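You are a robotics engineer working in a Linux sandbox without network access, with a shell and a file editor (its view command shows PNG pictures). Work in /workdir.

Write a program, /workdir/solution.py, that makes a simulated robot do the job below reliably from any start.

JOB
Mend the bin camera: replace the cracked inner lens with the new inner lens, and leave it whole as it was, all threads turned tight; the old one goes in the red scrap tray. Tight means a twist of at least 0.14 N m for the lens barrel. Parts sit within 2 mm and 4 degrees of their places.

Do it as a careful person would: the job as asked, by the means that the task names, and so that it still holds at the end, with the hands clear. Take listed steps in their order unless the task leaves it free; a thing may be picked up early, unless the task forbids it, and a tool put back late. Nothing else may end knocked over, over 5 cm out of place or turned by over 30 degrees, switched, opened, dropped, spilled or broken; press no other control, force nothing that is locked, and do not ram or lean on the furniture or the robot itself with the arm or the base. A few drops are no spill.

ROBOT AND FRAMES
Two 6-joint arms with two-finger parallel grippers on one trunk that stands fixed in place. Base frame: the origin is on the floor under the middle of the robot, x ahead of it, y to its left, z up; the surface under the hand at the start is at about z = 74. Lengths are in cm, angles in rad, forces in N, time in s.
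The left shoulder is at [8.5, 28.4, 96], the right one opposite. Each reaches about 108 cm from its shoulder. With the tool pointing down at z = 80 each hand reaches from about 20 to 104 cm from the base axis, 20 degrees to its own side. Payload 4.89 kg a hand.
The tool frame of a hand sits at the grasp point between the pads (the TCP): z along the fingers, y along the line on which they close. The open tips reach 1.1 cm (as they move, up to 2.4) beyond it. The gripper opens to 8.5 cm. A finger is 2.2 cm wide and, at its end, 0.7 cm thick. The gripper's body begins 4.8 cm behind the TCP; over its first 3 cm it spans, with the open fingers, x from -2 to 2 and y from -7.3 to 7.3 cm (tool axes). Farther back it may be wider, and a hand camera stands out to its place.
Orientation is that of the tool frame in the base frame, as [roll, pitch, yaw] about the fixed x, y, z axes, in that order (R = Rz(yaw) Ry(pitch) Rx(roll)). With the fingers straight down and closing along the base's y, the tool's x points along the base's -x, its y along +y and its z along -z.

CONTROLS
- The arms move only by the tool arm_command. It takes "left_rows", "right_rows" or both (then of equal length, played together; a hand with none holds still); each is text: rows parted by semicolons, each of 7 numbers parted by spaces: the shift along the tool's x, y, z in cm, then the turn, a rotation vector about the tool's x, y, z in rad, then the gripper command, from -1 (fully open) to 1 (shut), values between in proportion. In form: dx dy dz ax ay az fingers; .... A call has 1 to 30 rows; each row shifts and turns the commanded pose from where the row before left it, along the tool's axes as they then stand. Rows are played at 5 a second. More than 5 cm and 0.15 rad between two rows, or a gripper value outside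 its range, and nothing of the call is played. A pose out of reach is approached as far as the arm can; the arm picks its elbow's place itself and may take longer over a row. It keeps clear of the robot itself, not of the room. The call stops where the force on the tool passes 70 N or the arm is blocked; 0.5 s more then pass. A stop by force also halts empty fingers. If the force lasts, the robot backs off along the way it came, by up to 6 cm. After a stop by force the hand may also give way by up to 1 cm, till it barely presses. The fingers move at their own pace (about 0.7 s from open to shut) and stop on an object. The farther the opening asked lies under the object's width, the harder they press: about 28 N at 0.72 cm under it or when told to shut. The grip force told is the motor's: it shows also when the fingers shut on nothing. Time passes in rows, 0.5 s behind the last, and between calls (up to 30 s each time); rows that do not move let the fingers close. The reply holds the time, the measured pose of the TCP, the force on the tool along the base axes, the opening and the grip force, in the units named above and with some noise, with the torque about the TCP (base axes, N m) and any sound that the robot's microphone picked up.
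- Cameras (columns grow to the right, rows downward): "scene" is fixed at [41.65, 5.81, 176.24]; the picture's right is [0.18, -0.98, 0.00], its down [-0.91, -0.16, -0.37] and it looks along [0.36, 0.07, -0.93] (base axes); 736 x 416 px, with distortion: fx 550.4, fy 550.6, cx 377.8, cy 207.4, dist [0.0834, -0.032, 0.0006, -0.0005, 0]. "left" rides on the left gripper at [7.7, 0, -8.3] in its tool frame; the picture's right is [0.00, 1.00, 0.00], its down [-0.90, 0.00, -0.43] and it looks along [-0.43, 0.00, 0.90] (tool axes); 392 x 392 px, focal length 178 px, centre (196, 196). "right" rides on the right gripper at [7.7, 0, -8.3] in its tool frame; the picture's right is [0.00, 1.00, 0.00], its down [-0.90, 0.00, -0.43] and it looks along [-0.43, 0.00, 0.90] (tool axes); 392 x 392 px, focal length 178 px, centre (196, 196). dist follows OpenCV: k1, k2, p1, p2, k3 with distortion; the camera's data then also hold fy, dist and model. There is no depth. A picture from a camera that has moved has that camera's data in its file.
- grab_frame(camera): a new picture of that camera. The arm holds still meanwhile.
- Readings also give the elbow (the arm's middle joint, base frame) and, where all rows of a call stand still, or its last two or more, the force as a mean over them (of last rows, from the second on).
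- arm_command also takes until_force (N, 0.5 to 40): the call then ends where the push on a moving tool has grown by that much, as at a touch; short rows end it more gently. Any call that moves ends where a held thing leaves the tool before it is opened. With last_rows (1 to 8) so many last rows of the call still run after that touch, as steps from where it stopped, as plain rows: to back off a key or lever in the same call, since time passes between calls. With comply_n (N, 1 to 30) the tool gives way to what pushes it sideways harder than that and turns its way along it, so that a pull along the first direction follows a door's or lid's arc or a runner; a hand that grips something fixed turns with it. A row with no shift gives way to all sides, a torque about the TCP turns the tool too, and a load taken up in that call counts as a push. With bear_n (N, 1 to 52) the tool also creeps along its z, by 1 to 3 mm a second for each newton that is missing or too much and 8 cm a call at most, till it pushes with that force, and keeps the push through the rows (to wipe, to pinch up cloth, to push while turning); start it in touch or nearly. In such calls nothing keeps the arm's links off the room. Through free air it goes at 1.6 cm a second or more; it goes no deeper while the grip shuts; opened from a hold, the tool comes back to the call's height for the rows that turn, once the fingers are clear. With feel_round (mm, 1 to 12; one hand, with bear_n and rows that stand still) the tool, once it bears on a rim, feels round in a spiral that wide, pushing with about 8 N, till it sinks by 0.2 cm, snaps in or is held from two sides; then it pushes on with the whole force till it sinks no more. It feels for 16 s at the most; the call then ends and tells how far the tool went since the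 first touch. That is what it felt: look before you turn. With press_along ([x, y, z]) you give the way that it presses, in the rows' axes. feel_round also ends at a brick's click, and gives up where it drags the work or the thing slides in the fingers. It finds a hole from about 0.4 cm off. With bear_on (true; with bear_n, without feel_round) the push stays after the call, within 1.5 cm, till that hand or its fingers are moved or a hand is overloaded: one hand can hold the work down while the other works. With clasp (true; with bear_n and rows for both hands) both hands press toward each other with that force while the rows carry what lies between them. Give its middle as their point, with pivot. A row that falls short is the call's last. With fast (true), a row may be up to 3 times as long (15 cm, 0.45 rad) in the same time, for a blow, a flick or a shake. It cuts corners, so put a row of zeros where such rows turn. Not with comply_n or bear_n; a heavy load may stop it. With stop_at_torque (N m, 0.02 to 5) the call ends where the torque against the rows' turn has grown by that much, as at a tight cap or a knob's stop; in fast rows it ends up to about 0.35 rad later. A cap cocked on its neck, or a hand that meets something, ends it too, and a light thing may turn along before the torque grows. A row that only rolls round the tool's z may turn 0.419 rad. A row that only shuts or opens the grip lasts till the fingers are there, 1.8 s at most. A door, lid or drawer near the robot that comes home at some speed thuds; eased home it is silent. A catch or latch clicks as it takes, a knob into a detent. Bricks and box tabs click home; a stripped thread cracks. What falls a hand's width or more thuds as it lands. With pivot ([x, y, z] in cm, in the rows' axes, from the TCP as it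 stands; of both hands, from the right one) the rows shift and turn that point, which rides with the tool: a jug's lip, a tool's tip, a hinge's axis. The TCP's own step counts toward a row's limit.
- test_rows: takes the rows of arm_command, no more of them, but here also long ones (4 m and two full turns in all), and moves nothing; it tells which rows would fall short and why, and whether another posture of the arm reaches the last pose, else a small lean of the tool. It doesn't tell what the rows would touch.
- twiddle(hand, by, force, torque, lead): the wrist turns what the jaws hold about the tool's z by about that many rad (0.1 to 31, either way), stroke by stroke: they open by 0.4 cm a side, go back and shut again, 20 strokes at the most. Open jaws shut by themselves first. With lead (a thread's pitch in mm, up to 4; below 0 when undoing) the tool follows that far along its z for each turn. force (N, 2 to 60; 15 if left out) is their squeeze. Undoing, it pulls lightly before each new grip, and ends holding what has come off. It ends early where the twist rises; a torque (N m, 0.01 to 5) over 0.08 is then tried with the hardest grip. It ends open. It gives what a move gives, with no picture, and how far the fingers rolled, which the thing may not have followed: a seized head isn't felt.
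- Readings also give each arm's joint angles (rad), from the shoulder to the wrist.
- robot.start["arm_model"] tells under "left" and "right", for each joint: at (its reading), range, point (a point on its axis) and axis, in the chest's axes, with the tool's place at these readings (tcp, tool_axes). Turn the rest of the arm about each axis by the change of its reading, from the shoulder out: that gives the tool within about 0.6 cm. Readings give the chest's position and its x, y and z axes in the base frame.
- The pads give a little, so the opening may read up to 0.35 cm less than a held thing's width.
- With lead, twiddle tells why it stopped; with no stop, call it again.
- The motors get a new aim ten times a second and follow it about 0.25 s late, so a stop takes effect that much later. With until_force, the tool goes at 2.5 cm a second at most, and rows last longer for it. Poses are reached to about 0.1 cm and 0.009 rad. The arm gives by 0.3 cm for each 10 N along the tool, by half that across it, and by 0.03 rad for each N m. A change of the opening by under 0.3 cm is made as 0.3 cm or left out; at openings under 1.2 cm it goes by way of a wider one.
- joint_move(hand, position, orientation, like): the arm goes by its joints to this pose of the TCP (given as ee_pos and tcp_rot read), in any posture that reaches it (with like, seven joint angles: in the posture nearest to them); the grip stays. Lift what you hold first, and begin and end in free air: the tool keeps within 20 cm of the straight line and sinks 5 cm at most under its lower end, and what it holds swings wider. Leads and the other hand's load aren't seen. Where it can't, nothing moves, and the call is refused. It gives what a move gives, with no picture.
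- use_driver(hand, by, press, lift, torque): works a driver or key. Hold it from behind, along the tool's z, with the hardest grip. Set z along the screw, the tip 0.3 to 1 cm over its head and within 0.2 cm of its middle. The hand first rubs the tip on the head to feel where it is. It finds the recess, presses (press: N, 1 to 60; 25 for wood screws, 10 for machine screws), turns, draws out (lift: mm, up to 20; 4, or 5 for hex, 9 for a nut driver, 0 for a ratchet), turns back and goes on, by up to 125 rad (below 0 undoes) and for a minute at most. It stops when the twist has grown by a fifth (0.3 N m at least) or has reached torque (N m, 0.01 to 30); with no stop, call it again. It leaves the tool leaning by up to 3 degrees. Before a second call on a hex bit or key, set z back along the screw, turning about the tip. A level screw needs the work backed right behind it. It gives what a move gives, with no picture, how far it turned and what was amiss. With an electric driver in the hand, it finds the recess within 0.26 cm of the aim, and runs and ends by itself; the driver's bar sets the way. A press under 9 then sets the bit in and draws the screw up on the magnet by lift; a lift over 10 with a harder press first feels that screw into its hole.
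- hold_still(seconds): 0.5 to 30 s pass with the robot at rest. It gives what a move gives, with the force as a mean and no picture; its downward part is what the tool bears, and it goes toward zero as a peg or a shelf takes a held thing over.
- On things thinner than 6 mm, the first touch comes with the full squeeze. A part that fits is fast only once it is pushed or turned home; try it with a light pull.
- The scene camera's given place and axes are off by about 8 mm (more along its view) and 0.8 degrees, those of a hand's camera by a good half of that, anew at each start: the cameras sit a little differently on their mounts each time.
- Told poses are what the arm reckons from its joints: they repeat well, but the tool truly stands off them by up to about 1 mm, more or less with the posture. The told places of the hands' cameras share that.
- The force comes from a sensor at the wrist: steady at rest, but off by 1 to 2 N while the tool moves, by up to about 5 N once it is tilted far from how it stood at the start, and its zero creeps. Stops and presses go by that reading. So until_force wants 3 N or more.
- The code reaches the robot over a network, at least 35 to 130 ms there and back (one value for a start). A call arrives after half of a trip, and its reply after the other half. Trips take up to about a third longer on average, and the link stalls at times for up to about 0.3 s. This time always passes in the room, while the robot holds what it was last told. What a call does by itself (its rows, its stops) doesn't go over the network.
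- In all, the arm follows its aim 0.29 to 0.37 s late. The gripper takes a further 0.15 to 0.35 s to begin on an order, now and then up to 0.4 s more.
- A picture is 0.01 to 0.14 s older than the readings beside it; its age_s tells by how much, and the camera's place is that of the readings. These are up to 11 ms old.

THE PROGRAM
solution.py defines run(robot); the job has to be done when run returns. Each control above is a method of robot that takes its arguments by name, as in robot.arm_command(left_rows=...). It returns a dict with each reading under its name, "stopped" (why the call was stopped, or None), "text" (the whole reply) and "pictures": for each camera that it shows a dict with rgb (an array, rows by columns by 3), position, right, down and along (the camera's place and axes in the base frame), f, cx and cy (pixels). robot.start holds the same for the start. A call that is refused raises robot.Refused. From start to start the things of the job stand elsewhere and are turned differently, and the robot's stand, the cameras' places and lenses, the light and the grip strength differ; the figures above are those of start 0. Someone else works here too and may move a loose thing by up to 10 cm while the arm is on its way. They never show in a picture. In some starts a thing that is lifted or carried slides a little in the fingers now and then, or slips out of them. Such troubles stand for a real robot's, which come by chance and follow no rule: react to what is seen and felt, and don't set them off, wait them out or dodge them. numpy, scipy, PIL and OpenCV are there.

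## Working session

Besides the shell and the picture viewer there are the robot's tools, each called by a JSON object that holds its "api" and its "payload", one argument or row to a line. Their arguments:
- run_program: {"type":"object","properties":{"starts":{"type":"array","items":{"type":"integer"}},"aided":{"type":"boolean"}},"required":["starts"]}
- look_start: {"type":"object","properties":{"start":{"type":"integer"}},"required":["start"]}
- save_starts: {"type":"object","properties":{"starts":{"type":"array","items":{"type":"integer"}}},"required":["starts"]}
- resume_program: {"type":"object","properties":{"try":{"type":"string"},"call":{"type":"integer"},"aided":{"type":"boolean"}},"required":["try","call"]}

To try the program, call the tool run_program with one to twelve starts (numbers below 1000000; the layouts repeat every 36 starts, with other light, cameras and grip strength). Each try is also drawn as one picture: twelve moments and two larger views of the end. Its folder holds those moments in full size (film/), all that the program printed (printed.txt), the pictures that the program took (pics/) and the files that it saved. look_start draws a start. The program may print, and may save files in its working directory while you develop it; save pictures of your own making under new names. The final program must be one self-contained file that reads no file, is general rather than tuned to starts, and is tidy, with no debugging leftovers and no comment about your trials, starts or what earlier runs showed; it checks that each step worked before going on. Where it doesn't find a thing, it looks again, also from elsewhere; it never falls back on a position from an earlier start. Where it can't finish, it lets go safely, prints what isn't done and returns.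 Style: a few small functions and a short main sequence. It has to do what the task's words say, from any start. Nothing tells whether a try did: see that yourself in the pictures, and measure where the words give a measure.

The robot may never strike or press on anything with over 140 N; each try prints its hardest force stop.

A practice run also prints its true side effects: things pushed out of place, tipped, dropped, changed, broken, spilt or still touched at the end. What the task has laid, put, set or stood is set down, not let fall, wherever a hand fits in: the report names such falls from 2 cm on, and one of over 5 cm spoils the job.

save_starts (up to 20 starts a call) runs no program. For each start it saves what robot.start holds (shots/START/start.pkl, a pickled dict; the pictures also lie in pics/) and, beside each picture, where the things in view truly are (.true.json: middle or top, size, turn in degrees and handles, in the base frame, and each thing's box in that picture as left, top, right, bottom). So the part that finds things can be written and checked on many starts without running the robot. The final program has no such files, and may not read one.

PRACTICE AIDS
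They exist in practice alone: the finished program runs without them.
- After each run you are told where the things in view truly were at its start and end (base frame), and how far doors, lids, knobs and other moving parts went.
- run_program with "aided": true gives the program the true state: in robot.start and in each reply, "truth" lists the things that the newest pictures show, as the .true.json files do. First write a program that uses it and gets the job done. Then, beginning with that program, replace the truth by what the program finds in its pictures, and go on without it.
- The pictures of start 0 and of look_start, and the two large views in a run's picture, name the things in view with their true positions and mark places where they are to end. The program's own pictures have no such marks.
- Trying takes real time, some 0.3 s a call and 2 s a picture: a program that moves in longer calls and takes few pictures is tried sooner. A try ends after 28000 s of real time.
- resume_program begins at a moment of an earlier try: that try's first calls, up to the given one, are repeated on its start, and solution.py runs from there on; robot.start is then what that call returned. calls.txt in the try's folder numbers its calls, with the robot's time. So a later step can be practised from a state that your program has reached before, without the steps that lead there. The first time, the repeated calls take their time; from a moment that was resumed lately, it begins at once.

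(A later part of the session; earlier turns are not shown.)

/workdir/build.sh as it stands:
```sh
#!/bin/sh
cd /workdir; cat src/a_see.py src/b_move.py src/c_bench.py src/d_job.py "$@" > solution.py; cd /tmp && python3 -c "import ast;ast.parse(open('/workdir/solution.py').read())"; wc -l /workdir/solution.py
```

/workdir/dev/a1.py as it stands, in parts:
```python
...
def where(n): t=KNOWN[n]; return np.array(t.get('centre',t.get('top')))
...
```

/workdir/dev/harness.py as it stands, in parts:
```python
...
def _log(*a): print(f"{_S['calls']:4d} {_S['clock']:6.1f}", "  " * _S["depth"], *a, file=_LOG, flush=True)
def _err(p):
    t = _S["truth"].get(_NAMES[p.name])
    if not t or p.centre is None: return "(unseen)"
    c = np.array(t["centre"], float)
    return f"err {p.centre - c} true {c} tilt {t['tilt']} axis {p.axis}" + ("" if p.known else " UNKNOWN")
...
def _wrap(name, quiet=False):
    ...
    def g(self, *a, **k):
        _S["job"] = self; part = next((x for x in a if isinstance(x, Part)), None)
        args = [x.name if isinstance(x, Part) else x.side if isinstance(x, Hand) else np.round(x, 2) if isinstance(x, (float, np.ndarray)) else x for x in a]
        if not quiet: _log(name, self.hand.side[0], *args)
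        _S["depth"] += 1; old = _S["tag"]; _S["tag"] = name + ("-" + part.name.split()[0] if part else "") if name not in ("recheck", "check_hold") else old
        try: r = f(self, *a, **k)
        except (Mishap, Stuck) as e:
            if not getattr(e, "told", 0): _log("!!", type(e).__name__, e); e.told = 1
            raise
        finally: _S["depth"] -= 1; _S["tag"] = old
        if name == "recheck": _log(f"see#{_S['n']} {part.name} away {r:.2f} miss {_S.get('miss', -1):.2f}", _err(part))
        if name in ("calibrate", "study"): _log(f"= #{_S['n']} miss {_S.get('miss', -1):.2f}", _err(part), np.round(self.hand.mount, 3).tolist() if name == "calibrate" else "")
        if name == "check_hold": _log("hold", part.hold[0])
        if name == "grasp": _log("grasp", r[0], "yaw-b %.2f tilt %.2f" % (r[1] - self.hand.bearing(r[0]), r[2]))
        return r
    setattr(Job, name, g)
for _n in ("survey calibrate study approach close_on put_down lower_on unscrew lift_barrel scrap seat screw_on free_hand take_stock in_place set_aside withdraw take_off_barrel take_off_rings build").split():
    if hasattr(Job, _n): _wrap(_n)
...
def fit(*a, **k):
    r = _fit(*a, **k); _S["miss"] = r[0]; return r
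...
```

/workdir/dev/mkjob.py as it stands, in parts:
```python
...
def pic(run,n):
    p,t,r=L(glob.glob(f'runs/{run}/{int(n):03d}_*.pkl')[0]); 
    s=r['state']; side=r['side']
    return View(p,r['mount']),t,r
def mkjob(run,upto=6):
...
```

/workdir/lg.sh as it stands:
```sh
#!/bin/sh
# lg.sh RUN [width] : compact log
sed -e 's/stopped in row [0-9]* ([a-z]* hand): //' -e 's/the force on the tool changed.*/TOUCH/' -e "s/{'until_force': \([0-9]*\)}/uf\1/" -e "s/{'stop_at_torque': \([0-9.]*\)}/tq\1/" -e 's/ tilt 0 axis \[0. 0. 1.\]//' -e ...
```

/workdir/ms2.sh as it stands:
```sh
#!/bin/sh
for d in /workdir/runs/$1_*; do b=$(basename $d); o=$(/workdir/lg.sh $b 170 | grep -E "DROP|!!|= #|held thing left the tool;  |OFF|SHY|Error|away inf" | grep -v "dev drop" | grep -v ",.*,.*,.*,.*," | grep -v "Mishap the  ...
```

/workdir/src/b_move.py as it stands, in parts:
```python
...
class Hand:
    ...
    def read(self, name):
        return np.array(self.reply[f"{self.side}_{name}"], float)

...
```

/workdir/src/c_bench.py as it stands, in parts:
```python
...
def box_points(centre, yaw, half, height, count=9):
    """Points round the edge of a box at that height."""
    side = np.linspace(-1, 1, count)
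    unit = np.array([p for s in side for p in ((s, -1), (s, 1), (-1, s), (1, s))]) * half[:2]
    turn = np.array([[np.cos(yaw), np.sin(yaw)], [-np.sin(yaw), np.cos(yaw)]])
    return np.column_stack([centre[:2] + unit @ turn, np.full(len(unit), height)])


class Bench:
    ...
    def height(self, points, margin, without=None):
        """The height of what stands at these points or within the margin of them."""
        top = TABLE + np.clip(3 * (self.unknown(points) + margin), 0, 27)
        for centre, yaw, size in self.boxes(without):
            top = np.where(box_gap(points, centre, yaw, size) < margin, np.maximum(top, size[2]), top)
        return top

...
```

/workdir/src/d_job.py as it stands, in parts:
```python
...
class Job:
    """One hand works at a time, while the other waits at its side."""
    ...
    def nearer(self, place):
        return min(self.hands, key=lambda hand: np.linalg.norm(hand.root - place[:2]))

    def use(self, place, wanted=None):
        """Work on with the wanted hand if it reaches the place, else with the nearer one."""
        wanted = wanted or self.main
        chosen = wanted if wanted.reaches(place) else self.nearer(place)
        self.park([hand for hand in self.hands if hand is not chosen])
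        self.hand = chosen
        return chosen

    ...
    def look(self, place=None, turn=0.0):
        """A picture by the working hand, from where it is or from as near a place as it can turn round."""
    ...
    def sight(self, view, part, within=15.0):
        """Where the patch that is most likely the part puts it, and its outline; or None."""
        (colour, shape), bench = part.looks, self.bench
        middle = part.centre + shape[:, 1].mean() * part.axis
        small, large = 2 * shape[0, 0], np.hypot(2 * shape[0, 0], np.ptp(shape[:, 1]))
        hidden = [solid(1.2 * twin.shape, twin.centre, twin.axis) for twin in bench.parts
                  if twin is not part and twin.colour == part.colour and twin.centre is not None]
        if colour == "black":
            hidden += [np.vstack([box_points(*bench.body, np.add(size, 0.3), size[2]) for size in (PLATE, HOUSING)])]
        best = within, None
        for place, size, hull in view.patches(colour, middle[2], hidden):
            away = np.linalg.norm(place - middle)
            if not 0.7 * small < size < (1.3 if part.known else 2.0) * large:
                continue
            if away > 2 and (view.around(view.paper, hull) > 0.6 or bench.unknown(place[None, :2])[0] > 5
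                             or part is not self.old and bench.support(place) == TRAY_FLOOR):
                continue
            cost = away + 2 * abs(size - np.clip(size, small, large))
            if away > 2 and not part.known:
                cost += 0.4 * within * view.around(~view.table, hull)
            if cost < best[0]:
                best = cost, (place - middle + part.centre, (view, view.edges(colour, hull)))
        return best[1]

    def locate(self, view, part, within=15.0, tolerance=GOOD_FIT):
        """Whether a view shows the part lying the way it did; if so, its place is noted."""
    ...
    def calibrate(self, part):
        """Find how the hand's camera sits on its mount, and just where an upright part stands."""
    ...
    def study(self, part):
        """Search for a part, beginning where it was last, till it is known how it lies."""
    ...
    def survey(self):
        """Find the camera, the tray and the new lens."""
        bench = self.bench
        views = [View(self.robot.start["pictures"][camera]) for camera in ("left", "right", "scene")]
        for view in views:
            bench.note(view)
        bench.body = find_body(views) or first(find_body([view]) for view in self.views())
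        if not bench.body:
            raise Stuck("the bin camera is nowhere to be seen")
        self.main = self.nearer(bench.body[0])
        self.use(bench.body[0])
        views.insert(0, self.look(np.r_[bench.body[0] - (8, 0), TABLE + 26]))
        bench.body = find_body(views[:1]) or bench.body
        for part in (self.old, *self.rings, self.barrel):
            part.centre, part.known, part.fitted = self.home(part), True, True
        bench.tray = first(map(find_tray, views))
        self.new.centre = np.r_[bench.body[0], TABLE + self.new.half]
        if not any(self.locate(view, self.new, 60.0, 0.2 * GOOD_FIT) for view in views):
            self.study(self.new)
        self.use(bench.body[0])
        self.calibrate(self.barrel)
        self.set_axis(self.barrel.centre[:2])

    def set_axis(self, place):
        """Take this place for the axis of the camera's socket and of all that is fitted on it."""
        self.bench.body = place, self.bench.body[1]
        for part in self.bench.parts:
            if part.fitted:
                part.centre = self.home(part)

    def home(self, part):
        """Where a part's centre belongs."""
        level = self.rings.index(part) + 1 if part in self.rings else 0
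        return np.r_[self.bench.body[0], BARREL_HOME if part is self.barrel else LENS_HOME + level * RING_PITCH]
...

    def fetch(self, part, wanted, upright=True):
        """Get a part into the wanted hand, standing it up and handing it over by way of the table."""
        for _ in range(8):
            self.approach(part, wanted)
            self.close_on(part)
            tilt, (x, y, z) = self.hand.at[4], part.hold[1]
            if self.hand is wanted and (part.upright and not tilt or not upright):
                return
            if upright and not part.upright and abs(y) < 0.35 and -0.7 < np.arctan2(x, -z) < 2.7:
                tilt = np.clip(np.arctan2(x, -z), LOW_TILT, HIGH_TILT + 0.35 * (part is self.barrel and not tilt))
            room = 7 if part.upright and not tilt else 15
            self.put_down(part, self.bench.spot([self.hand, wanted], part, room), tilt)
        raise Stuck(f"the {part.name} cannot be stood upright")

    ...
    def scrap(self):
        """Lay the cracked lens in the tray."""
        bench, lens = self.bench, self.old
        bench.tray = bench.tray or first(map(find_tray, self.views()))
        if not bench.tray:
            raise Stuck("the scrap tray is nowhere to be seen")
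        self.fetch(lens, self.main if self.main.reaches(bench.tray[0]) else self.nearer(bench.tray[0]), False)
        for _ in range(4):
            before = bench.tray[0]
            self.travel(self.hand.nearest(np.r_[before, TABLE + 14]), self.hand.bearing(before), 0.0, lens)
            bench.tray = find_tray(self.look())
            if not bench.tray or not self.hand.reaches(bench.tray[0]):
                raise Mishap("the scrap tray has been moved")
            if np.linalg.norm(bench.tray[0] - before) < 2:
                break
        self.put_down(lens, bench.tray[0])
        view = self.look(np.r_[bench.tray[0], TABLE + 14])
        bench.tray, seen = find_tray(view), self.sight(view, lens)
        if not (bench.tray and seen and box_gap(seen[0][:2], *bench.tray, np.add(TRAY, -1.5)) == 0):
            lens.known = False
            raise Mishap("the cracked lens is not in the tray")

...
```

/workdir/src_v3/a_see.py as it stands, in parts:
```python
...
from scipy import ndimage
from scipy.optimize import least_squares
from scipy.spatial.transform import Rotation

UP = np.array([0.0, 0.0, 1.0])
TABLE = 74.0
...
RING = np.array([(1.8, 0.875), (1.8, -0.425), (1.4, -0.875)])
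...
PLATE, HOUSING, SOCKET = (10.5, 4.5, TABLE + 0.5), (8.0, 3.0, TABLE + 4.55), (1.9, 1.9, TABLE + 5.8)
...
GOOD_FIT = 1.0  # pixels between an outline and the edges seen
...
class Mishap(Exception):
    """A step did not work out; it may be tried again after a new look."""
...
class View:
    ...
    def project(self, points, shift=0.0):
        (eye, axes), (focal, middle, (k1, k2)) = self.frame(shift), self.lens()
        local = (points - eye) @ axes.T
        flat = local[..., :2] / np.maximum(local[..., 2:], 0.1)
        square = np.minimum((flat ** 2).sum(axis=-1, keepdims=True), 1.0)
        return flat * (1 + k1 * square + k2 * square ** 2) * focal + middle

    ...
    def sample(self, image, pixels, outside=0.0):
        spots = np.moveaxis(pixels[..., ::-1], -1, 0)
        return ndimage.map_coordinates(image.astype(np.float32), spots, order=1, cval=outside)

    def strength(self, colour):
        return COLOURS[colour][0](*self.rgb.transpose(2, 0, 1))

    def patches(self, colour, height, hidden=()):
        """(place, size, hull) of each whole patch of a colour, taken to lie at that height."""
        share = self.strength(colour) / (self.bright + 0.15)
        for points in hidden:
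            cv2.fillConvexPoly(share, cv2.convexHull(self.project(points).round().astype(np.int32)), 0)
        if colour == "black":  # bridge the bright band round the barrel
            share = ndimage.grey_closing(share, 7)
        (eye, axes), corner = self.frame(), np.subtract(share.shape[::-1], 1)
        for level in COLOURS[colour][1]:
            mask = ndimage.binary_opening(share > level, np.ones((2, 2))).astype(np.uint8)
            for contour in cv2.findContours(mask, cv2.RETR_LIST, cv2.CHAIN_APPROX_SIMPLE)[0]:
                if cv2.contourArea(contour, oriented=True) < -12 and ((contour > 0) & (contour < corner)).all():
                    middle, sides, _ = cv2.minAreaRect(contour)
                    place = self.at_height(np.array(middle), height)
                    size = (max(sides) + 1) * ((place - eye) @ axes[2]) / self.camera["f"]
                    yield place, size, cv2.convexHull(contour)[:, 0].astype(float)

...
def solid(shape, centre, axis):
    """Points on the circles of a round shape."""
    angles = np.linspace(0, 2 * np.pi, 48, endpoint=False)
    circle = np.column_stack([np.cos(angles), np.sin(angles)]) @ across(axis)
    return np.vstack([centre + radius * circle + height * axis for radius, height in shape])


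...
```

View /workdir/pics/v.png

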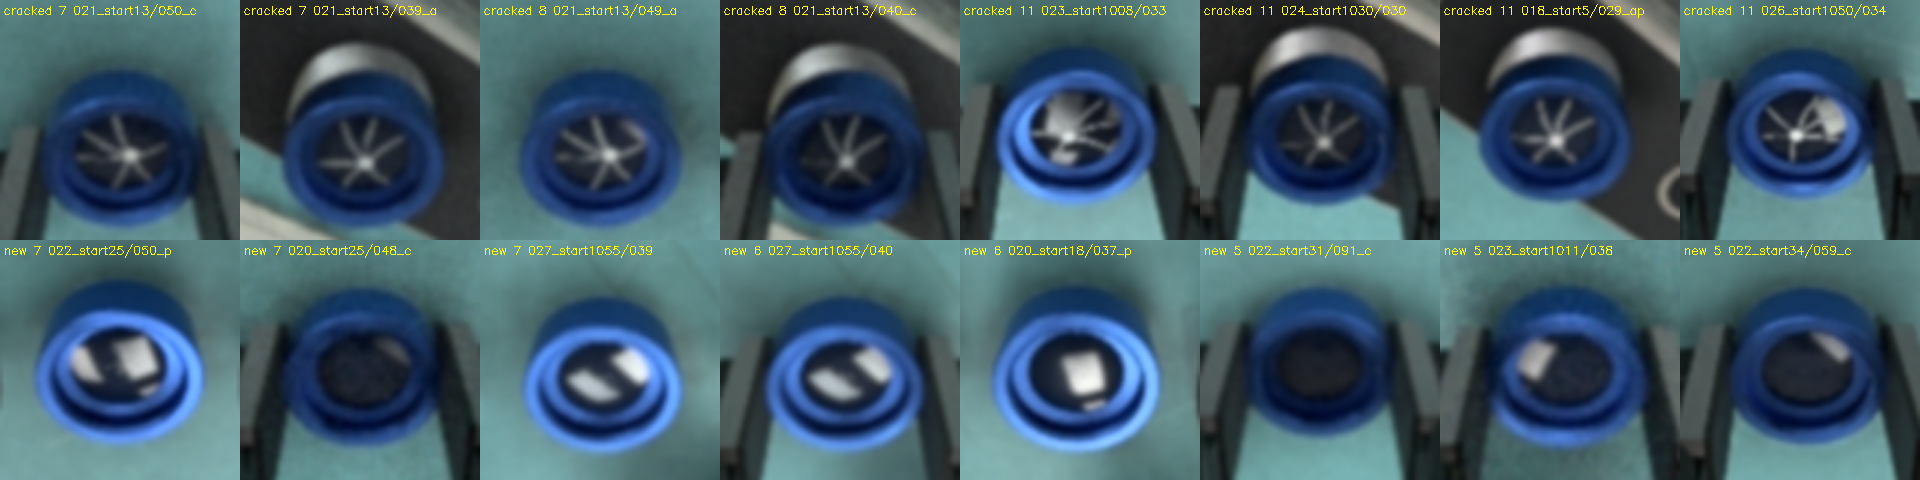

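```bash
cd /workdir && cp -r src src_v4 && python3 - <<'EOF'
import re
def sub(f,a,b):
    s=open(f).read(); assert s.count(a)==1,(f,a,s.count(a)); open(f,'w').write(s.replace(a,b))
A,D='src/a_see.py','src/d_job.py'
sub(A,"from scipy.optimize import least_squares\n","from scipy.optimize import least_squares\nfrom scipy.signal import find_peaks\n")
sub(A,'''    def patches(self, colour, height, hidden=()):
        """(place, size, hull) of each whole patch of a colour, taken to lie at that height."""
        share = self.strength(colour) / (self.bright + 0.15)
        for points in hidden:
            cv2.fillConvexPoly(share, cv2.convexHull(self.project(points).round().astype(np.int32)), 0)
''','''    def cover(self, clouds):
        """The pixels that lie within the outlines of some clouds of points."""
        mask = np.zeros(self.bright.shape, np.uint8)
        for points in clouds:
            cv2.fillConvexPoly(mask, cv2.convexHull(self.project(points).round().astype(np.int32)), 1)
        return mask > 0

    def patches(self, colour, height, hidden=False):
        """(place, size, hull) of each whole patch of a colour, taken to lie at that height."""
        share = np.where(hidden, 0, self.strength(colour) / (self.bright + 0.15))
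''')
s=open(A).read()
s+='''

def cracked(view, centre):
    """Whether an upright lens shows the many thin spokes of a crack; reflections are few and broad."""
    spokes = []
    for radius in (0.4, 0.55, 0.7):
        shade = view.sample(view.rgb[..., 0], view.project(solid([(radius, 0.3)], centre, UP)))
        loop = np.r_[np.roll(shade, -shade.argmin()), shade.min()]
        spokes.append(len(find_peaks(loop, prominence=0.035)[0]))
    return np.mean(spokes) > 3
'''
open(A,'w').write(s)
sub(D,'''        hidden = [solid(1.2 * twin.shape, twin.centre, twin.axis) for twin in bench.parts
                  if twin is not part and twin.colour == part.colour and twin.centre is not None]
        if colour == "black":
            hidden += [np.vstack([box_points(*bench.body, np.add(size, 0.3), size[2]) for size in (PLATE, HOUSING)])]
        best = within, None
        for place, size, hull in view.patches(colour, middle[2], hidden):
''','''        alike = [solid(1.5 * twin.shape, twin.centre, twin.axis) for twin in bench.parts
                 if twin is not part and twin.colour == part.colour and twin.centre is not None]
        if colour == "black":
            alike += [np.vstack([box_points(*bench.body, np.add(size, 0.3), size[2]) for size in (PLATE, HOUSING)])]
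        expected = [solid(1.1 * shape, part.centre, part.axis)] if part.known else []
        best = within, None
        for place, size, hull in view.patches(colour, middle[2], view.cover(alike) & ~view.cover(expected)):
''')
sub(D,'''        self.new.centre = np.r_[bench.body[0], TABLE + self.new.half]
        if not any(self.locate(view, self.new, 60.0, 0.2 * GOOD_FIT) for view in views):
            self.study(self.new)
        self.use(bench.body[0])
        self.calibrate(self.barrel)
        self.set_axis(self.barrel.centre[:2])
''','''        self.calibrate(self.barrel)
        self.set_axis(self.barrel.centre[:2])
        self.find_new_lens(views)

    def find_new_lens(self, views):
        """Find the new lens roughly in these views, and then closely, so that it is never taken for the old."""
        lens = self.new
        lens.centre, lens.axis, lens.known = np.r_[self.bench.body[0], TABLE + lens.half], UP, True
        closer = (self.look(lens.centre + 16 * UP, turn) for turn in (0.0, 2.1, -2.1))
        if not (any(self.locate(view, lens, 60.0, 0.2 * GOOD_FIT) for view in views)
                and any(self.locate(view, lens, 5.0, 0.3 * GOOD_FIT) for view in closer)):
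            self.study(lens)
''')
sub(D,'''    def fetch(self, part, wanted, upright=True):
        """Get a part into the wanted hand, standing it up and handing it over by way of the table."""''','''    def fetch(self, part, wanted):
        """Get a part upright into the wanted hand, standing it up and handing it over by way of the table."""''')
sub(D,"if self.hand is wanted and (part.upright and not tilt or not upright):","if self.hand is wanted and part.upright and not tilt:")
sub(D,"if upright and not part.upright and abs(y)","if not part.upright and abs(y)")
sub(D,'''else self.nearer(bench.tray[0]), False)
''','''else self.nearer(bench.tray[0]))
        if not cracked(self.look(), lens.centre):
            self.old, self.new = self.new, self.old
            self.old.name, self.new.name = self.new.name, self.old.name
            raise Mishap("the lens that was taken up is not the cracked one")
''')
sub('dev/harness.py','"survey calibrate study','"survey find_new_lens calibrate study')
s=open('dev/harness.py').read()
s=s.replace('''        if name == "check_hold"''','''        if name == "find_new_lens": _log(f"new#{_S['n']} miss {_S.get('miss', -1):.2f}", _err(self.new))
        if name == "check_hold"''')
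s+='''_cr = cracked
def cracked(view, centre):
    n = []
    for radius in (0.4, 0.55, 0.7):
        shade = view.sample(view.rgb[..., 0], view.project(solid([(radius, 0.3)], centre, UP)))
        n.append(len(find_peaks(np.r_[np.roll(shade, -shade.argmin()), shade.min()], prominence=0.035)[0]))
    _log("SPOKES", n)
    return _cr(view, centre)
'''
open('dev/harness.py','w').write(s)
EOF
./build.sh dev/harness.py
cat > dev/t19.py <<'EOF'
import sys; sys.path.insert(0,'dev')
from mkjob import *
run='027_start1063'
job=mkjob(run,23)
for n in (24,25):
    v,t,r=pic(run,n)
    for off in ((0,0,0),(.3,0,0),(-.3,0,0),(0,.3,0),(0,-.3,0),(1.6,-1.9,0)):
        job.new.centre=np.array(t['inner lens']['centre'],float)+off; job.old.centre=np.array([77.5,5,80.2]); job.old.known=True
        seen=job.sight(v,job.old)
        print(n,off,None if not seen else (seen[0],len(seen[1][1]),fit([seen[1]],RING,seen[0],UP)[:2]))
EOF
python3 dev/t19.py
```

```text
1184 /workdir/solution.py
24 (0, 0, 0) (array([77.61,  4.61, 80.2 ]), 63, (np.float64(0.6639441097921528), array([77.49,  4.51, 80.2 ])))
24 (0.3, 0, 0) (array([77.61,  4.61, 80.2 ]), 63, (np.float64(0.6639441097921528), array([77.49,  4.51, 80.2 ])))
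24 (-0.3, 0, 0) (array([77.61,  4.61, 80.2 ]), 63, (np.float64(0.6639441097921528), array([77.49,  4.51, 80.2 ])))
24 (0, 0.3, 0) (array([77.62,  4.6 , 80.2 ]), 63, (np.float64(0.6633435686030046), array([77.48,  4.51, 80.2 ])))
24 (0, -0.3, 0) (array([77.61,  4.61, 80.2 ]), 63, (np.float64(0.6639441097921528), array([77.49,  4.51, 80.2 ])))
24 (1.6, -1.9, 0) None
25 (0, 0, 0) (array([77.77,  5.28, 80.2 ]), 61, (np.float64(0.3182233445100757), array([77.5 ,  5.01, 80.2 ])))
25 (0.3, 0, 0) (array([77.77,  5.28, 80.2 ]), 61, (np.float64(0.3182233445100757), array([77.5 ,  5.01, 80.2 ])))
25 (-0.3, 0, 0) (array([77.77,  5.28, 80.2 ]), 61, (np.float64(0.3182233445100757), array([77.5 ,  5.01, 80.2 ])))
25 (0, 0.3, 0) (array([77.77,  5.28, 80.2 ]), 61, (np.float64(0.3182233445100757), array([77.5 ,  5.01, 80.2 ])))
25 (0, -0.3, 0) (array([77.77,  5.28, 80.2 ]), 61, (np.float64(0.3182233445100757), array([77.5 ,  5.01, 80.2 ])))
25 (1.6, -1.9, 0) (array([78.23,  5.07, 80.2 ]), 55, (np.float64(0.7332968294079216), array([77.57,  5.04, 80.2 ])))
```

{"api": "run_program", "payload": {
  "starts": [1063,55,91,127,163,199,63,99,42,78,1066,1067],
  "aided": true
}}

```text
start 1063: the program ran to its end; ended at 560 s after 301 calls; force stops 0; side effects: none; picture: runs/028_start1063/film.png
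truly, at the start (base frame, cm): inner lens middle [83.8, 7.3, 74.9], turned -68.0 degrees; light filter middle [77.5, 5.0, 84.1], turned -90.0 degrees; lens barrel middle [77.5, 5.0, 82.0], turned -90.0 degrees; red scrap tray top [80.5, -30.0, 74.4], turned 90.0 degrees; scrap tray middle [80.5, -30.0, 75.5], turned -90.0 degrees
truly, at the end (base frame, cm): light filter middle [77.5, 5.0, 84.1], turned -78.0 degrees; lens barrel middle [77.5, 5.0, 82.0], turned 127.0 degrees; cracked inner lens middle [80.1, -29.9, 75.3], turned -114.0 degrees; red scrap tray top [80.5, -30.0, 74.4], turned 90.0 degrees
The new lens is fitted, the barrel is tight and the cracked lens is in the tray.

start 55: the program ran to its end; ended at 539 s after 299 calls; force stops 0; side effects: none; picture: runs/028_start55/film.png
truly, at the start (base frame, cm): inner lens middle [83.8, 7.3, 74.9], turned -68.0 degrees; light filter middle [77.5, 5.0, 84.1], turned -90.0 degrees; lens barrel middle [77.5, 5.0, 82.0], turned -90.0 degrees; red scrap tray top [80.5, -30.0, 74.4], turned 90.0 degrees; scrap tray middle [80.5, -30.0, 75.5], turned -90.0 degrees
truly, at the end (base frame, cm): light filter middle [77.5, 5.0, 84.1], turned -79.0 degrees; lens barrel middle [77.5, 5.0, 82.0], turned 126.0 degrees; cracked inner lens middle [80.5, -30.0, 75.3], turned -114.0 degrees; red scrap tray top [80.5, -30.0, 74.4], turned 90.0 degrees
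The new lens is fitted, the barrel is tight and the cracked lens is in the tray.

start 91: the program ran to its end; ended at 550 s after 299 calls; force stops 0; side effects: none; picture: runs/028_start91/film.png
truly, at the start (base frame, cm): inner lens middle [83.8, 7.3, 74.9], turned -68.0 degrees; light filter middle [77.5, 5.0, 84.1], turned -90.0 degrees; lens barrel middle [77.5, 5.0, 82.0], turned -90.0 degrees; red scrap tray top [80.5, -30.0, 74.4], turned 90.0 degrees; scrap tray middle [80.5, -30.0, 75.5], turned -90.0 degrees
truly, at the end (base frame, cm): light filter middle [77.5, 5.0, 84.1], turned -80.0 degrees; lens barrel middle [77.5, 5.0, 82.0], turned 125.0 degrees; cracked inner lens middle [80.5, -30.0, 75.3], turned -114.0 degrees; red scrap tray top [80.5, -30.0, 74.4], turned 90.0 degrees
The new lens is fitted, the barrel is tight and the cracked lens is in the tray.

start 127: the program ran to its end; ended at 562 s after 302 calls; force stops 0; side effects: none; picture: runs/028_start127/film.png
truly, at the start (base frame, cm): inner lens middle [83.8, 7.3, 74.9], turned -68.0 degrees; light filter middle [77.5, 5.0, 84.1], turned -90.0 degrees; lens barrel middle [77.5, 5.0, 82.0], turned -90.0 degrees; red scrap tray top [80.5, -30.0, 74.4], turned 90.0 degrees; scrap tray middle [80.5, -30.0, 75.5], turned -90.0 degrees
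truly, at the end (base frame, cm): light filter middle [77.6, 5.0, 84.1], turned -125.0 degrees; lens barrel middle [77.5, 5.0, 82.0], turned 133.0 degrees; cracked inner lens middle [80.3, -30.0, 75.3], turned -114.0 degrees; red scrap tray top [80.5, -30.0, 74.4], turned 90.0 degrees
The new lens is fitted, the barrel is tight and the cracked lens is in the tray.

start 163: the program ran to its end; ended at 552 s after 303 calls; force stops 0; side effects: none; picture: runs/028_start163/film.png
truly, at the start (base frame, cm): inner lens middle [83.8, 7.3, 74.9], turned -68.0 degrees; light filter middle [77.5, 5.0, 84.1], turned -90.0 degrees; lens barrel middle [77.5, 5.0, 82.0], turned -90.0 degrees; red scrap tray top [80.5, -30.0, 74.4], turned 90.0 degrees
truly, at the end (base frame, cm): light filter middle [77.5, 5.0, 84.1], turned -126.0 degrees; lens barrel middle [77.5, 5.0, 82.0], turned 122.0 degrees; cracked inner lens middle [80.4, -30.1, 75.3], turned -115.0 degrees; red scrap tray top [80.5, -30.0, 74.4], turned 90.0 degrees
The new lens is fitted, the barrel is tight and the cracked lens is in the tray.

start 199: the program ran to its end; ended at 633 s after 325 calls; force stops 0; side effects: none; picture: runs/028_start199/film.png
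truly, at the start (base frame, cm): inner lens middle [83.8, 7.3, 74.9], turned -68.0 degrees; light filter middle [77.5, 5.0, 84.1], turned -90.0 degrees; lens barrel middle [77.5, 5.0, 82.0], turned -90.0 degrees; red scrap tray top [80.5, -30.0, 74.4], turned 90.0 degrees; scrap tray middle [80.5, -30.0, 75.5], turned -90.0 degrees; leaflet middle [102.1, 15.4, 87.3], turned -104.0 degrees
truly, at the end (base frame, cm): light filter middle [77.4, 5.0, 84.1], turned -113.0 degrees; lens barrel middle [77.5, 5.0, 82.0], turned 128.0 degrees; cracked inner lens middle [80.3, -30.0, 75.3], turned -114.0 degrees; red scrap tray top [80.5, -30.0, 74.4], turned 90.0 degrees
The new lens is fitted, the barrel is tight and the cracked lens is in the tray.

start 63: the program ran to its end; ended at 621 s after 321 calls; force stops 0; side effects: none; picture: runs/028_start63/film.png
truly, at the start (base frame, cm): inner lens middle [87.0, 4.3, 74.9], turned 77.0 degrees; light filter middle [77.5, 0.0, 84.1], turned -90.0 degrees; lens barrel middle [77.5, 0.0, 82.0], turned -90.0 degrees; red scrap tray top [80.5, -35.0, 74.4], turned 90.0 degrees; scrap tray middle [80.5, -35.0, 75.5], turned -90.0 degrees
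truly, at the end (base frame, cm): inner lens middle [77.5, 0.0, 80.2], turned 43.0 degrees; outer lens middle [77.5, 0.0, 82.8], turned 93.0 degrees; light filter middle [77.5, 0.0, 84.1], turned -55.0 degrees; lens barrel middle [77.5, 0.0, 82.0], turned 129.0 degrees; cracked inner lens middle [80.4, -35.0, 75.3], turned -115.0 degrees; red scrap tray top [80.5, -35.0, 74.4], turned 90.0 degrees
The new lens is fitted, the barrel is tight and the cracked lens is in the tray.

start 99: the program ran to its end; ended at 630 s after 345 calls; force stops 0; side effects: none; picture: runs/028_start99/film.png
truly, at the start (base frame, cm): inner lens middle [87.0, 4.3, 74.9], turned 77.0 degrees; light filter middle [77.5, 0.0, 84.1], turned -90.0 degrees; lens barrel middle [77.5, 0.0, 82.0], turned -90.0 degrees; red scrap tray top [80.5, -35.0, 74.4], turned 90.0 degrees; scrap tray middle [80.5, -35.0, 75.5], turned -90.0 degrees
truly, at the end (base frame, cm): light filter middle [77.5, 0.0, 84.1], turned -136.0 degrees; lens barrel middle [77.5, 0.0, 82.0], turned -177.0 degrees; cracked inner lens middle [80.3, -35.0, 75.3], turned -115.0 degrees; red scrap tray top [80.5, -35.0, 74.4], turned 90.0 degrees
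The new lens is fitted, the barrel is tight and the cracked lens is in the tray.

start 42: the program ran to its end; ended at 581 s after 319 calls; force stops 0; side effects: none; picture: runs/028_start42/film.png
truly, at the start (base frame, cm): inner lens middle [93.0, 25.1, 74.9], turned 6.0 degrees; light filter middle [82.5, 10.0, 84.1], turned -90.0 degrees; lens barrel middle [82.5, 10.0, 82.0], turned -90.0 degrees; red scrap tray top [85.5, -25.0, 74.4], turned 90.0 degrees
truly, at the end (base frame, cm): light filter middle [82.5, 10.0, 84.1], turned -130.0 degrees; lens barrel middle [82.5, 10.0, 82.0], turned 125.0 degrees; cracked inner lens middle [85.3, -25.0, 75.3], turned -125.0 degrees; red scrap tray top [85.5, -25.0, 74.4], turned 90.0 degrees
The new lens is fitted, the barrel is tight and the cracked lens is in the tray.

start 78: the program ran to its end; ended at 657 s after 349 calls; force stops 0; side effects: none; picture: runs/028_start78/film.png
truly, at the start (base frame, cm): inner lens middle [93.0, 25.1, 74.9], turned 6.0 degrees; light filter middle [82.5, 10.0, 84.1], turned -90.0 degrees; lens barrel middle [82.5, 10.0, 82.0], turned -90.0 degrees; red scrap tray top [85.5, -25.0, 74.4], turned 90.0 degrees
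truly, at the end (base frame, cm): light filter middle [82.5, 10.0, 84.1], turned -131.0 degrees; lens barrel middle [82.5, 10.0, 82.0], turned -162.0 degrees; cracked inner lens middle [85.5, -24.9, 75.3], turned -124.0 degrees; red scrap tray top [85.5, -25.0, 74.4], turned 90.0 degrees
The new lens is fitted, the barrel is tight and the cracked lens is in the tray.

start 1066: the program ran to its end; ended at 562 s after 307 calls; force stops 0; side effects: none; picture: runs/028_start1066/film.png
truly, at the start (base frame, cm): inner lens middle [71.8, 14.5, 74.9], turned 76.0 degrees; light filter middle [82.5, 5.0, 84.1], turned -90.0 degrees; lens barrel middle [82.5, 5.0, 82.0], turned -90.0 degrees; red scrap tray top [85.5, -30.0, 74.4], turned 90.0 degrees
truly, at the end (base frame, cm): light filter middle [82.5, 5.0, 84.1], turned 93.0 degrees; lens barrel middle [82.5, 5.0, 82.0], turned 120.0 degrees; cracked inner lens middle [85.4, -29.9, 75.3], turned -113.0 degrees; red scrap tray top [85.5, -30.0, 74.4], turned 90.0 degrees
The new lens is fitted, the barrel is tight and the cracked lens is in the tray.

start 1067: the program ran to its end; ended at 620 s after 348 calls; force stops 0; side effects: none; picture: runs/028_start1067/film.png
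truly, at the start (base frame, cm): inner lens middle [79.1, 15.8, 74.9], turned -89.0 degrees; light filter middle [72.5, 0.0, 84.1], turned -90.0 degrees; lens barrel middle [72.5, 0.0, 82.0], turned -90.0 degrees; red scrap tray top [75.5, -35.0, 74.4], turned 90.0 degrees; scrap tray middle [75.5, -35.0, 75.5], turned -90.0 degrees
truly, at the end (base frame, cm): light filter middle [72.5, 0.0, 84.1], turned -124.0 degrees; lens barrel middle [72.5, 0.0, 82.0], turned 131.0 degrees; cracked inner lens middle [75.3, -35.0, 75.3], turned -119.0 degrees; red scrap tray top [75.5, -35.0, 74.4], turned 90.0 degrees; scrap tray middle [75.5, -35.0, 75.5], turned -90.0 degrees
The new lens is fitted, the barrel is tight and the cracked lens is in the tray.
```

```bash
cd /workdir; ./ms2.sh 028; for d in runs/028_*; do echo "$d $(./lg.sh $(basename $d) | grep -E 'SPOKES|new#|study l new' | head -3 | tr '\n' '|')"; done
```

```text
== 028_start1067
 259 430.4 > l  [60.06, -0.01, 85.05] SLIP  
 283 474.8 = #67 miss 0.43  true [59.6 -0.3 77.4] 
== 028_start127
 302 562.3 OFF 0.49 cm 0.012 rad
== 028_start163
 303 551.5 OFF 0.50 cm 0.014 rad
== 028_start199
 108 218.4 > l uf3 [65.05, -4.94, 78.79] SLIP  
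 108 218.4 !! Mishap the outer lens slipped out
 131 269.3 = #26 miss 0.13  true [64.6 -6.3 74.9] 
== 028_start63
 321 620.6 OFF 0.45 cm 0.009 rad
== 028_start78
  58 129.6 see#7 lens barrel away inf miss 2.05  true [82.4 10. 89. ] UNKNOWN
  58 129.6 !! Mishap the lens barrel has slid too far in the fingers
  87 188.1 = #14 miss 0.51  true [70. 10. 77.4] 
== 028_start99
 252 431.4 see#59 lens barrel away inf miss 1.97  true [77.5 0. 88.8] tilt 1 axis [0. 0. 1.] UNKNOWN
 252 431.4 !! Mishap the lens barrel has slid too far in the fingers
 279 484.6 = #66 miss 0.39  true [66. -1.6 77.4] 
runs/028_start1063   19 35.6 new#6 miss 0.06 err [-0.11 0.03 -0.03] true [83.8 7.3 74.9]| 153 291.6 SPOKES [4, 6, 6]|
runs/028_start1066   18 34.8 new#6 miss 0.05 err [-0.13 0.02 -0.03] true [71.8 14.5 74.9]| 151 287.6 SPOKES [4, 5, 6]|
runs/028_start1067   18 34.2 new#6 miss 0.07 err [-0.14 0.02 -0.03] true [79.1 15.8 74.9]| 150 276.4 SPOKES [4, 5, 6]|
runs/028_start127   18 34.6 new#6 miss 0.04 err [0. 0.08 -0.03] true [83.8 7.3 74.9]| 151 287.8 SPOKES [4, 6, 6]|
runs/028_start163   18 34.1 new#6 miss 0.04 err [-0.01 0.03 -0.03] true [83.8 7.3 74.9]| 151 284.5 SPOKES [3, 5, 6]|
runs/028_start199   19 36.5 new#6 miss 0.04 err [-0.02 0.16 -0.03] true [83.8 7.3 74.9]| 177 359.8 SPOKES [4, 6, 6]|
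runs/028_start42   18 35.8 new#6 miss 0.03 err [-0.09 0.11 -0.03] true [93. 25.1 74.9]| 169 314.4 SPOKES [5, 5, 6]|
runs/028_start55   18 33.5 new#6 miss 0.07 err [-0.02 -0.01 -0.03] true [83.8 7.3 74.9]| 151 280.4 SPOKES [5, 6, 6]|
runs/028_start63   18 36.1 new#6 miss 0.03 err [-0.13 -0.11 -0.03] true [87. 4.3 74.9]| 138 266.0 SPOKES [4, 5, 6]|
runs/028_start78   18 36.3 new#6 miss 0.04 err [0.04 0.15 -0.03] true [93. 25.1 74.9]| 197 380.8 SPOKES [4, 5, 6]|
runs/028_start91   18 34.2 new#6 miss 0.04 err [-0.08 0.02 -0.03] true [83.8 7.3 74.9]| 151 287.6 SPOKES [5, 6, 6]|
runs/028_start99   18 33.9 new#6 miss 0.04 err [-0.12 0.01 -0.03] true [87. 4.3 74.9]| 150 279.8 SPOKES [4, 5, 6]|
```

```bash
cd /workdir && cat dev/chaos.py; cat > dev/swap.py <<'EOF'


# ======== dev: mix the lenses up once ========
_scrap = Job.scrap
def _scrap2(self):
    if not _S.get("swapped"):
        _S["swapped"] = 1
        self.old, self.new = self.new, self.old
        self.old.name, self.new.name = self.new.name, self.old.name
        self.new.fitted = False
        _log("DEV SWAP")
    return _scrap(self)
Job.scrap = _scrap2
EOF
./build.sh dev/harness.py dev/swap.py
```

```text
# ======== dev: let parts fall on purpose, to practise the recovery ========
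_C = dict(rng=None, left=3)
_plain = _Proxy.arm_command
def _chaos(s, **k):
    if _C["rng"] is None: _C["rng"] = np.random.default_rng(int(s.start["pictures"]["scene"]["rgb"].sum()) + _SEED)
    rng, job = _C["rng"], _S["job"]
    key = "left_rows" if "left_rows" in k else "right_rows"
    held = job and [p for p in job.bench.parts if p.hold is not None]
    rows = np.array([[float(v) for v in r.split()] for r in k[key].split(";")])
    if held and len(k) == 1 and _C["left"] and abs(job.hand.at[4]) < 0.01 and np.linalg.norm(rows[:, :2].sum(0)) > 4 and len(rows) < 30 and rng.random() < _P * (2 if held[0] is job.barrel else 1):
        _C["left"] -= 1
        n = int(rng.integers(1, min(len(rows), 14))); turns = int(rng.choice([0, 0, 1] if held[0] is job.barrel else [0, 3, 6]))
        first_ = [*rows[:n], *[[0, 0, 0, 0, 0.13, 0, 1]] * turns]
        out = first_ + [[0, 0, 0, 0, 0, 0, -0.7]] * 4 + [[0, 0, 0, 0, -0.13, 0, -0.7]] * turns
        _log("DROP", held[0].name, "row", n, "of", len(rows), "tilt", turns * 0.13)
        fmt = lambda rs: ";".join(" ".join(f"{v:.6f}" for v in r) for r in rs)
        if len(out) > 30: _plain(s, **{key: fmt(first_)}); out = out[len(first_):]
        rep = _plain(s, **{key: fmt(out)}); rep["stopped"] = "dev drop"
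        return rep
    return _plain(s, **k)
_Proxy.arm_command = _chaos
_P, _SEED, _BUDGET = 0.22, 2, 1000
1197 /workdir/solution.py
```

{"api": "run_program", "payload": {
  "starts": [235,135,1068,1069],
  "aided": true
}}

```text
start 235: the program ran to its end; ended at 719 s after 390 calls; force stops 0; side effects: none; picture: runs/029_start235/film.png
truly, at the start (base frame, cm): inner lens middle [83.8, 7.3, 74.9], turned -68.0 degrees; light filter middle [77.5, 5.0, 84.1], turned -90.0 degrees; lens barrel middle [77.5, 5.0, 82.0], turned -90.0 degrees; red scrap tray top [80.5, -30.0, 74.4], turned 90.0 degrees; scrap tray middle [80.5, -30.0, 75.5], turned -90.0 degrees
truly, at the end (base frame, cm): light filter middle [77.6, 5.0, 84.1], turned -113.0 degrees; lens barrel middle [77.5, 5.0, 82.0], turned 124.0 degrees; cracked inner lens middle [80.4, -30.0, 75.3], turned -114.0 degrees
The new lens is fitted, the barrel is tight and the cracked lens is in the tray.

start 135: the program ran to its end; ended at 693 s after 373 calls; force stops 0; side effects: none; picture: runs/029_start135/film.png
truly, at the start (base frame, cm): inner lens middle [86.9, 4.3, 74.9], turned 77.0 degrees; light filter middle [77.5, 0.0, 84.1], turned -90.0 degrees; lens barrel middle [77.5, 0.0, 82.0], turned -90.0 degrees; red scrap tray top [80.5, -35.0, 74.4], turned 90.0 degrees; scrap tray middle [80.5, -35.0, 75.5], turned -90.0 degrees
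truly, at the end (base frame, cm): inner lens middle [77.5, 0.0, 80.2], turned 106.0 degrees; light filter middle [77.5, 0.1, 84.1], turned 82.0 degrees; lens barrel middle [77.5, 0.0, 82.0], turned 124.0 degrees; cracked inner lens middle [80.4, -35.0, 75.3], turned -115.0 degrees; red scrap tray top [80.5, -35.0, 74.4], turned 90.0 degrees
The new lens is fitted, the barrel is tight and the cracked lens is in the tray.

start 1068: the program ran to its end; ended at 664 s after 355 calls; force stops 0; side effects: none; picture: runs/029_start1068/film.png
truly, at the start (base frame, cm): inner lens middle [82.4, 11.9, 74.9], turned -158.0 degrees; light filter middle [87.5, -5.0, 84.1], turned -90.0 degrees; lens barrel middle [87.5, -5.0, 82.0], turned -90.0 degrees; red scrap tray top [90.5, -40.0, 74.4], turned 90.0 degrees
truly, at the end (base frame, cm): inner lens middle [87.5, -4.9, 80.2], turned -61.0 degrees; light filter middle [87.5, -4.9, 84.1], turned 98.0 degrees; lens barrel middle [87.5, -5.0, 82.0], turned 126.0 degrees; cracked inner lens middle [90.5, -39.9, 75.3], turned -113.0 degrees; red scrap tray top [90.5, -40.0, 74.4], turned 90.0 degrees
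The new lens is fitted, the barrel is tight and the cracked lens is in the tray.

start 1069: the program ran to its end; ended at 633 s after 357 calls; force stops 0; side effects: none; picture: runs/029_start1069/film.png
truly, at the start (base frame, cm): inner lens middle [76.0, 23.2, 74.9], turned 19.0 degrees; light filter middle [77.5, 0.0, 84.1], turned -90.0 degrees; lens barrel middle [77.5, 0.0, 82.0], turned -90.0 degrees; red scrap tray top [80.5, -35.0, 74.4], turned 90.0 degrees; scrap tray middle [80.5, -35.0, 75.5], turned -90.0 degrees
truly, at the end (base frame, cm): light filter middle [77.5, 0.0, 84.1], turned -124.0 degrees; lens barrel middle [77.5, 0.0, 82.0], turned 126.0 degrees; cracked inner lens middle [80.4, -35.0, 75.3], turned -115.0 degrees; red scrap tray top [80.5, -35.0, 74.4], turned 90.0 degrees
The new lens is fitted, the barrel is tight and the cracked lens is in the tray.
```

```bash
cd /workdir && ./ms2.sh 029; for d in runs/029_*; do echo "$d $(./lg.sh $(basename $d) | grep -E 'SPOKES|SWAP' | tr '\n' '|')"; done; ./lg.sh 029_start235 150 | sed -n '/DEV SWAP/,/build/p'
```

```text
== 029_start1068
 171 330.6 !! Mishap the lens that was taken up is not the cracked one
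 220 419.2 = #50 miss 0.17  true [72. 14.1 74.9] 
== 029_start1069
 149 271.9 OFF 0.44 cm 0.008 rad
 171 307.8 !! Mishap the lens that was taken up is not the cracked one
 205 364.5 OFF 0.42 cm 0.005 rad
 222 400.1 = #50 miss 0.12  true [71. -17.9 74.9] 
== 029_start135
 182 343.3 !! Mishap the lens that was taken up is not the cracked one
 232 436.4 = #52 miss 0.13  true [65.9 19.1 74.9] 
== 029_start235
 169 320.4 !! Mishap the lens that was taken up is not the cracked one
 219 413.9 = #50 miss 0.13  true [71. -13. 74.9] 
 231 429.5 > l  [71.05, -12.91, 80.77] SLIP  
 254 476.7 = #60 miss 0.16  true [71. -14.2 74.9] 
runs/029_start1068  127 240.9 DEV SWAP| 171 330.6 SPOKES [1, 1, 1]| 190 357.0 SPOKES [4, 6, 6]|
runs/029_start1069  128 235.7 DEV SWAP| 171 307.8 SPOKES [1, 1, 1]| 191 333.4 SPOKES [4, 6, 6]|
runs/029_start135  128 244.3 DEV SWAP| 182 343.3 SPOKES [1, 1, 2]| 202 372.3 SPOKES [4, 5, 6]|
runs/029_start235  127 239.9 DEV SWAP| 169 320.4 SPOKES [1, 1, 1]| 188 346.1 SPOKES [4, 6, 6]|
 127 239.9 DEV SWAP
 127 239.9 scrap l
 127 239.9 approach l cracked lens right
 128 241.6 grasp [83.68 7.4 76.92] yaw-b -2.80 tilt 0.00
 132 250.3 see#25 cracked lens away 0.13 miss 0.16 err [6.29 2.34 -5.33] true [77.5 5. 80.2]
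 134 253.9 > l uf5 [83.79, 7.34, 76.83] F [-0.2, 0.2, 0.1] Mz 0.01 w 6.4 
 135 253.9 see#26 cracked lens away 0.03 miss 0.12 err [6.32 2.33 -5.33] true [77.5 5. 80.2]
 136 255.1 close_on l cracked lens
 138 256.9 see#27 cracked lens away 0.01 miss 0.40 (unseen)
 138 256.9 put_down l cracked lens [71. -13.] 0.0
 142 268.4 > l uf3 [71.01, -13.04, 76.89] F [-0.1, 0.2, 1.2] Mz 0.01 w 3.6 TOUCH
 144 269.9 see#28 cracked lens away 0.01 miss 0.13 (unseen)
 145 271.4 approach l cracked lens right
 147 282.4 calibrate r cracked lens
 158 307.9 = #32 miss 0.09 err [-6.55 -18.05 -5.33] true [77.5 5. 80.2] [-0.403, 0.427, -0.142, -0.003, 0.011, 0.002]
 159 309.9 grasp [70.95 -13.05 76.92] yaw-b 0.80 tilt 0.00
 162 313.9 see#33 cracked lens away 0.07 miss 0.03 (unseen)
 164 317.5 > r uf5 [70.96, -12.99, 76.94] F [0.7, 0.5, 0.0] Mz 0.0 w 6.4 
 165 317.5 see#34 cracked lens away 0.03 miss 0.07 (unseen)
 166 318.7 close_on r cracked lens
 168 320.4 see#35 cracked lens away 0.03 miss 0.12 (unseen)
 169 320.4 SPOKES [1, 1, 1]
 169 320.4 !! Mishap the lens that was taken up is not the cracked one
 169 320.4 free_hand r
 170 321.8 put_down r new lens [71. -13.] 0.0
 173 328.1 > r uf3 [70.99, -12.99, 76.92] F [0.2, -0.2, 0.5] Mz 0.03 w 3.56 the force on the tool change 
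 177 334.1 take_stock r
 177 334.1 scrap r
 177 334.1 approach r cracked lens right
 178 335.4 grasp [77.5 5.03 82.25] yaw-b 0.00 tilt 0.00
 181 339.5 see#37 cracked lens away 0.07 miss 0.11 err [0.07 0.02 0. ] true [77.5 5. 80.2]
 183 343.0 > r uf5 [77.58, 5.0, 82.23] F [0.1, 0.0, 0.3] Mz 0.03 w 6.56 
 184 343.0 see#38 cracked lens away 0.02 miss 0.07 err [0.08 0.04 0. ] true [77.5 5. 80.2]
 185 344.3 close_on r cracked lens
 187 346.1 see#39 cracked lens away 0.03 miss 0.19 err [0.06 0.07 0. ] true [77.5 5. 80.2]
 188 346.1 SPOKES [4, 6, 6]
 191 351.4 put_down r cracked lens [80.44 -30.06]
 193 356.7 > r uf3 [80.53, -30.02, 77.32] F [-0.1, 0.0, 0.0] Mz 0.02 w 3.6 the force on the tool change 
 195 358.6 see#42 cracked lens away 0.03 miss 0.10 err [0.08 -0.01 -0.02] true [80.4 -30. 75.3]
 199 363.4 build r
```

```bash
cd /workdir && sed -e 's/if p.hold is not None\]/if p.hold is not None and p is job.old]/' -e 's/_P, _SEED, _BUDGET = 0.22, 2, 1000/_P, _SEED, _BUDGET = 1.0, 3, 1000/' -e 's/left=3/left=1/' dev/chaos.py > dev/chaos_old.py && ./build.sh dev/harness.py dev/chaos_old.py
```

```text
1207 /workdir/solution.py
```

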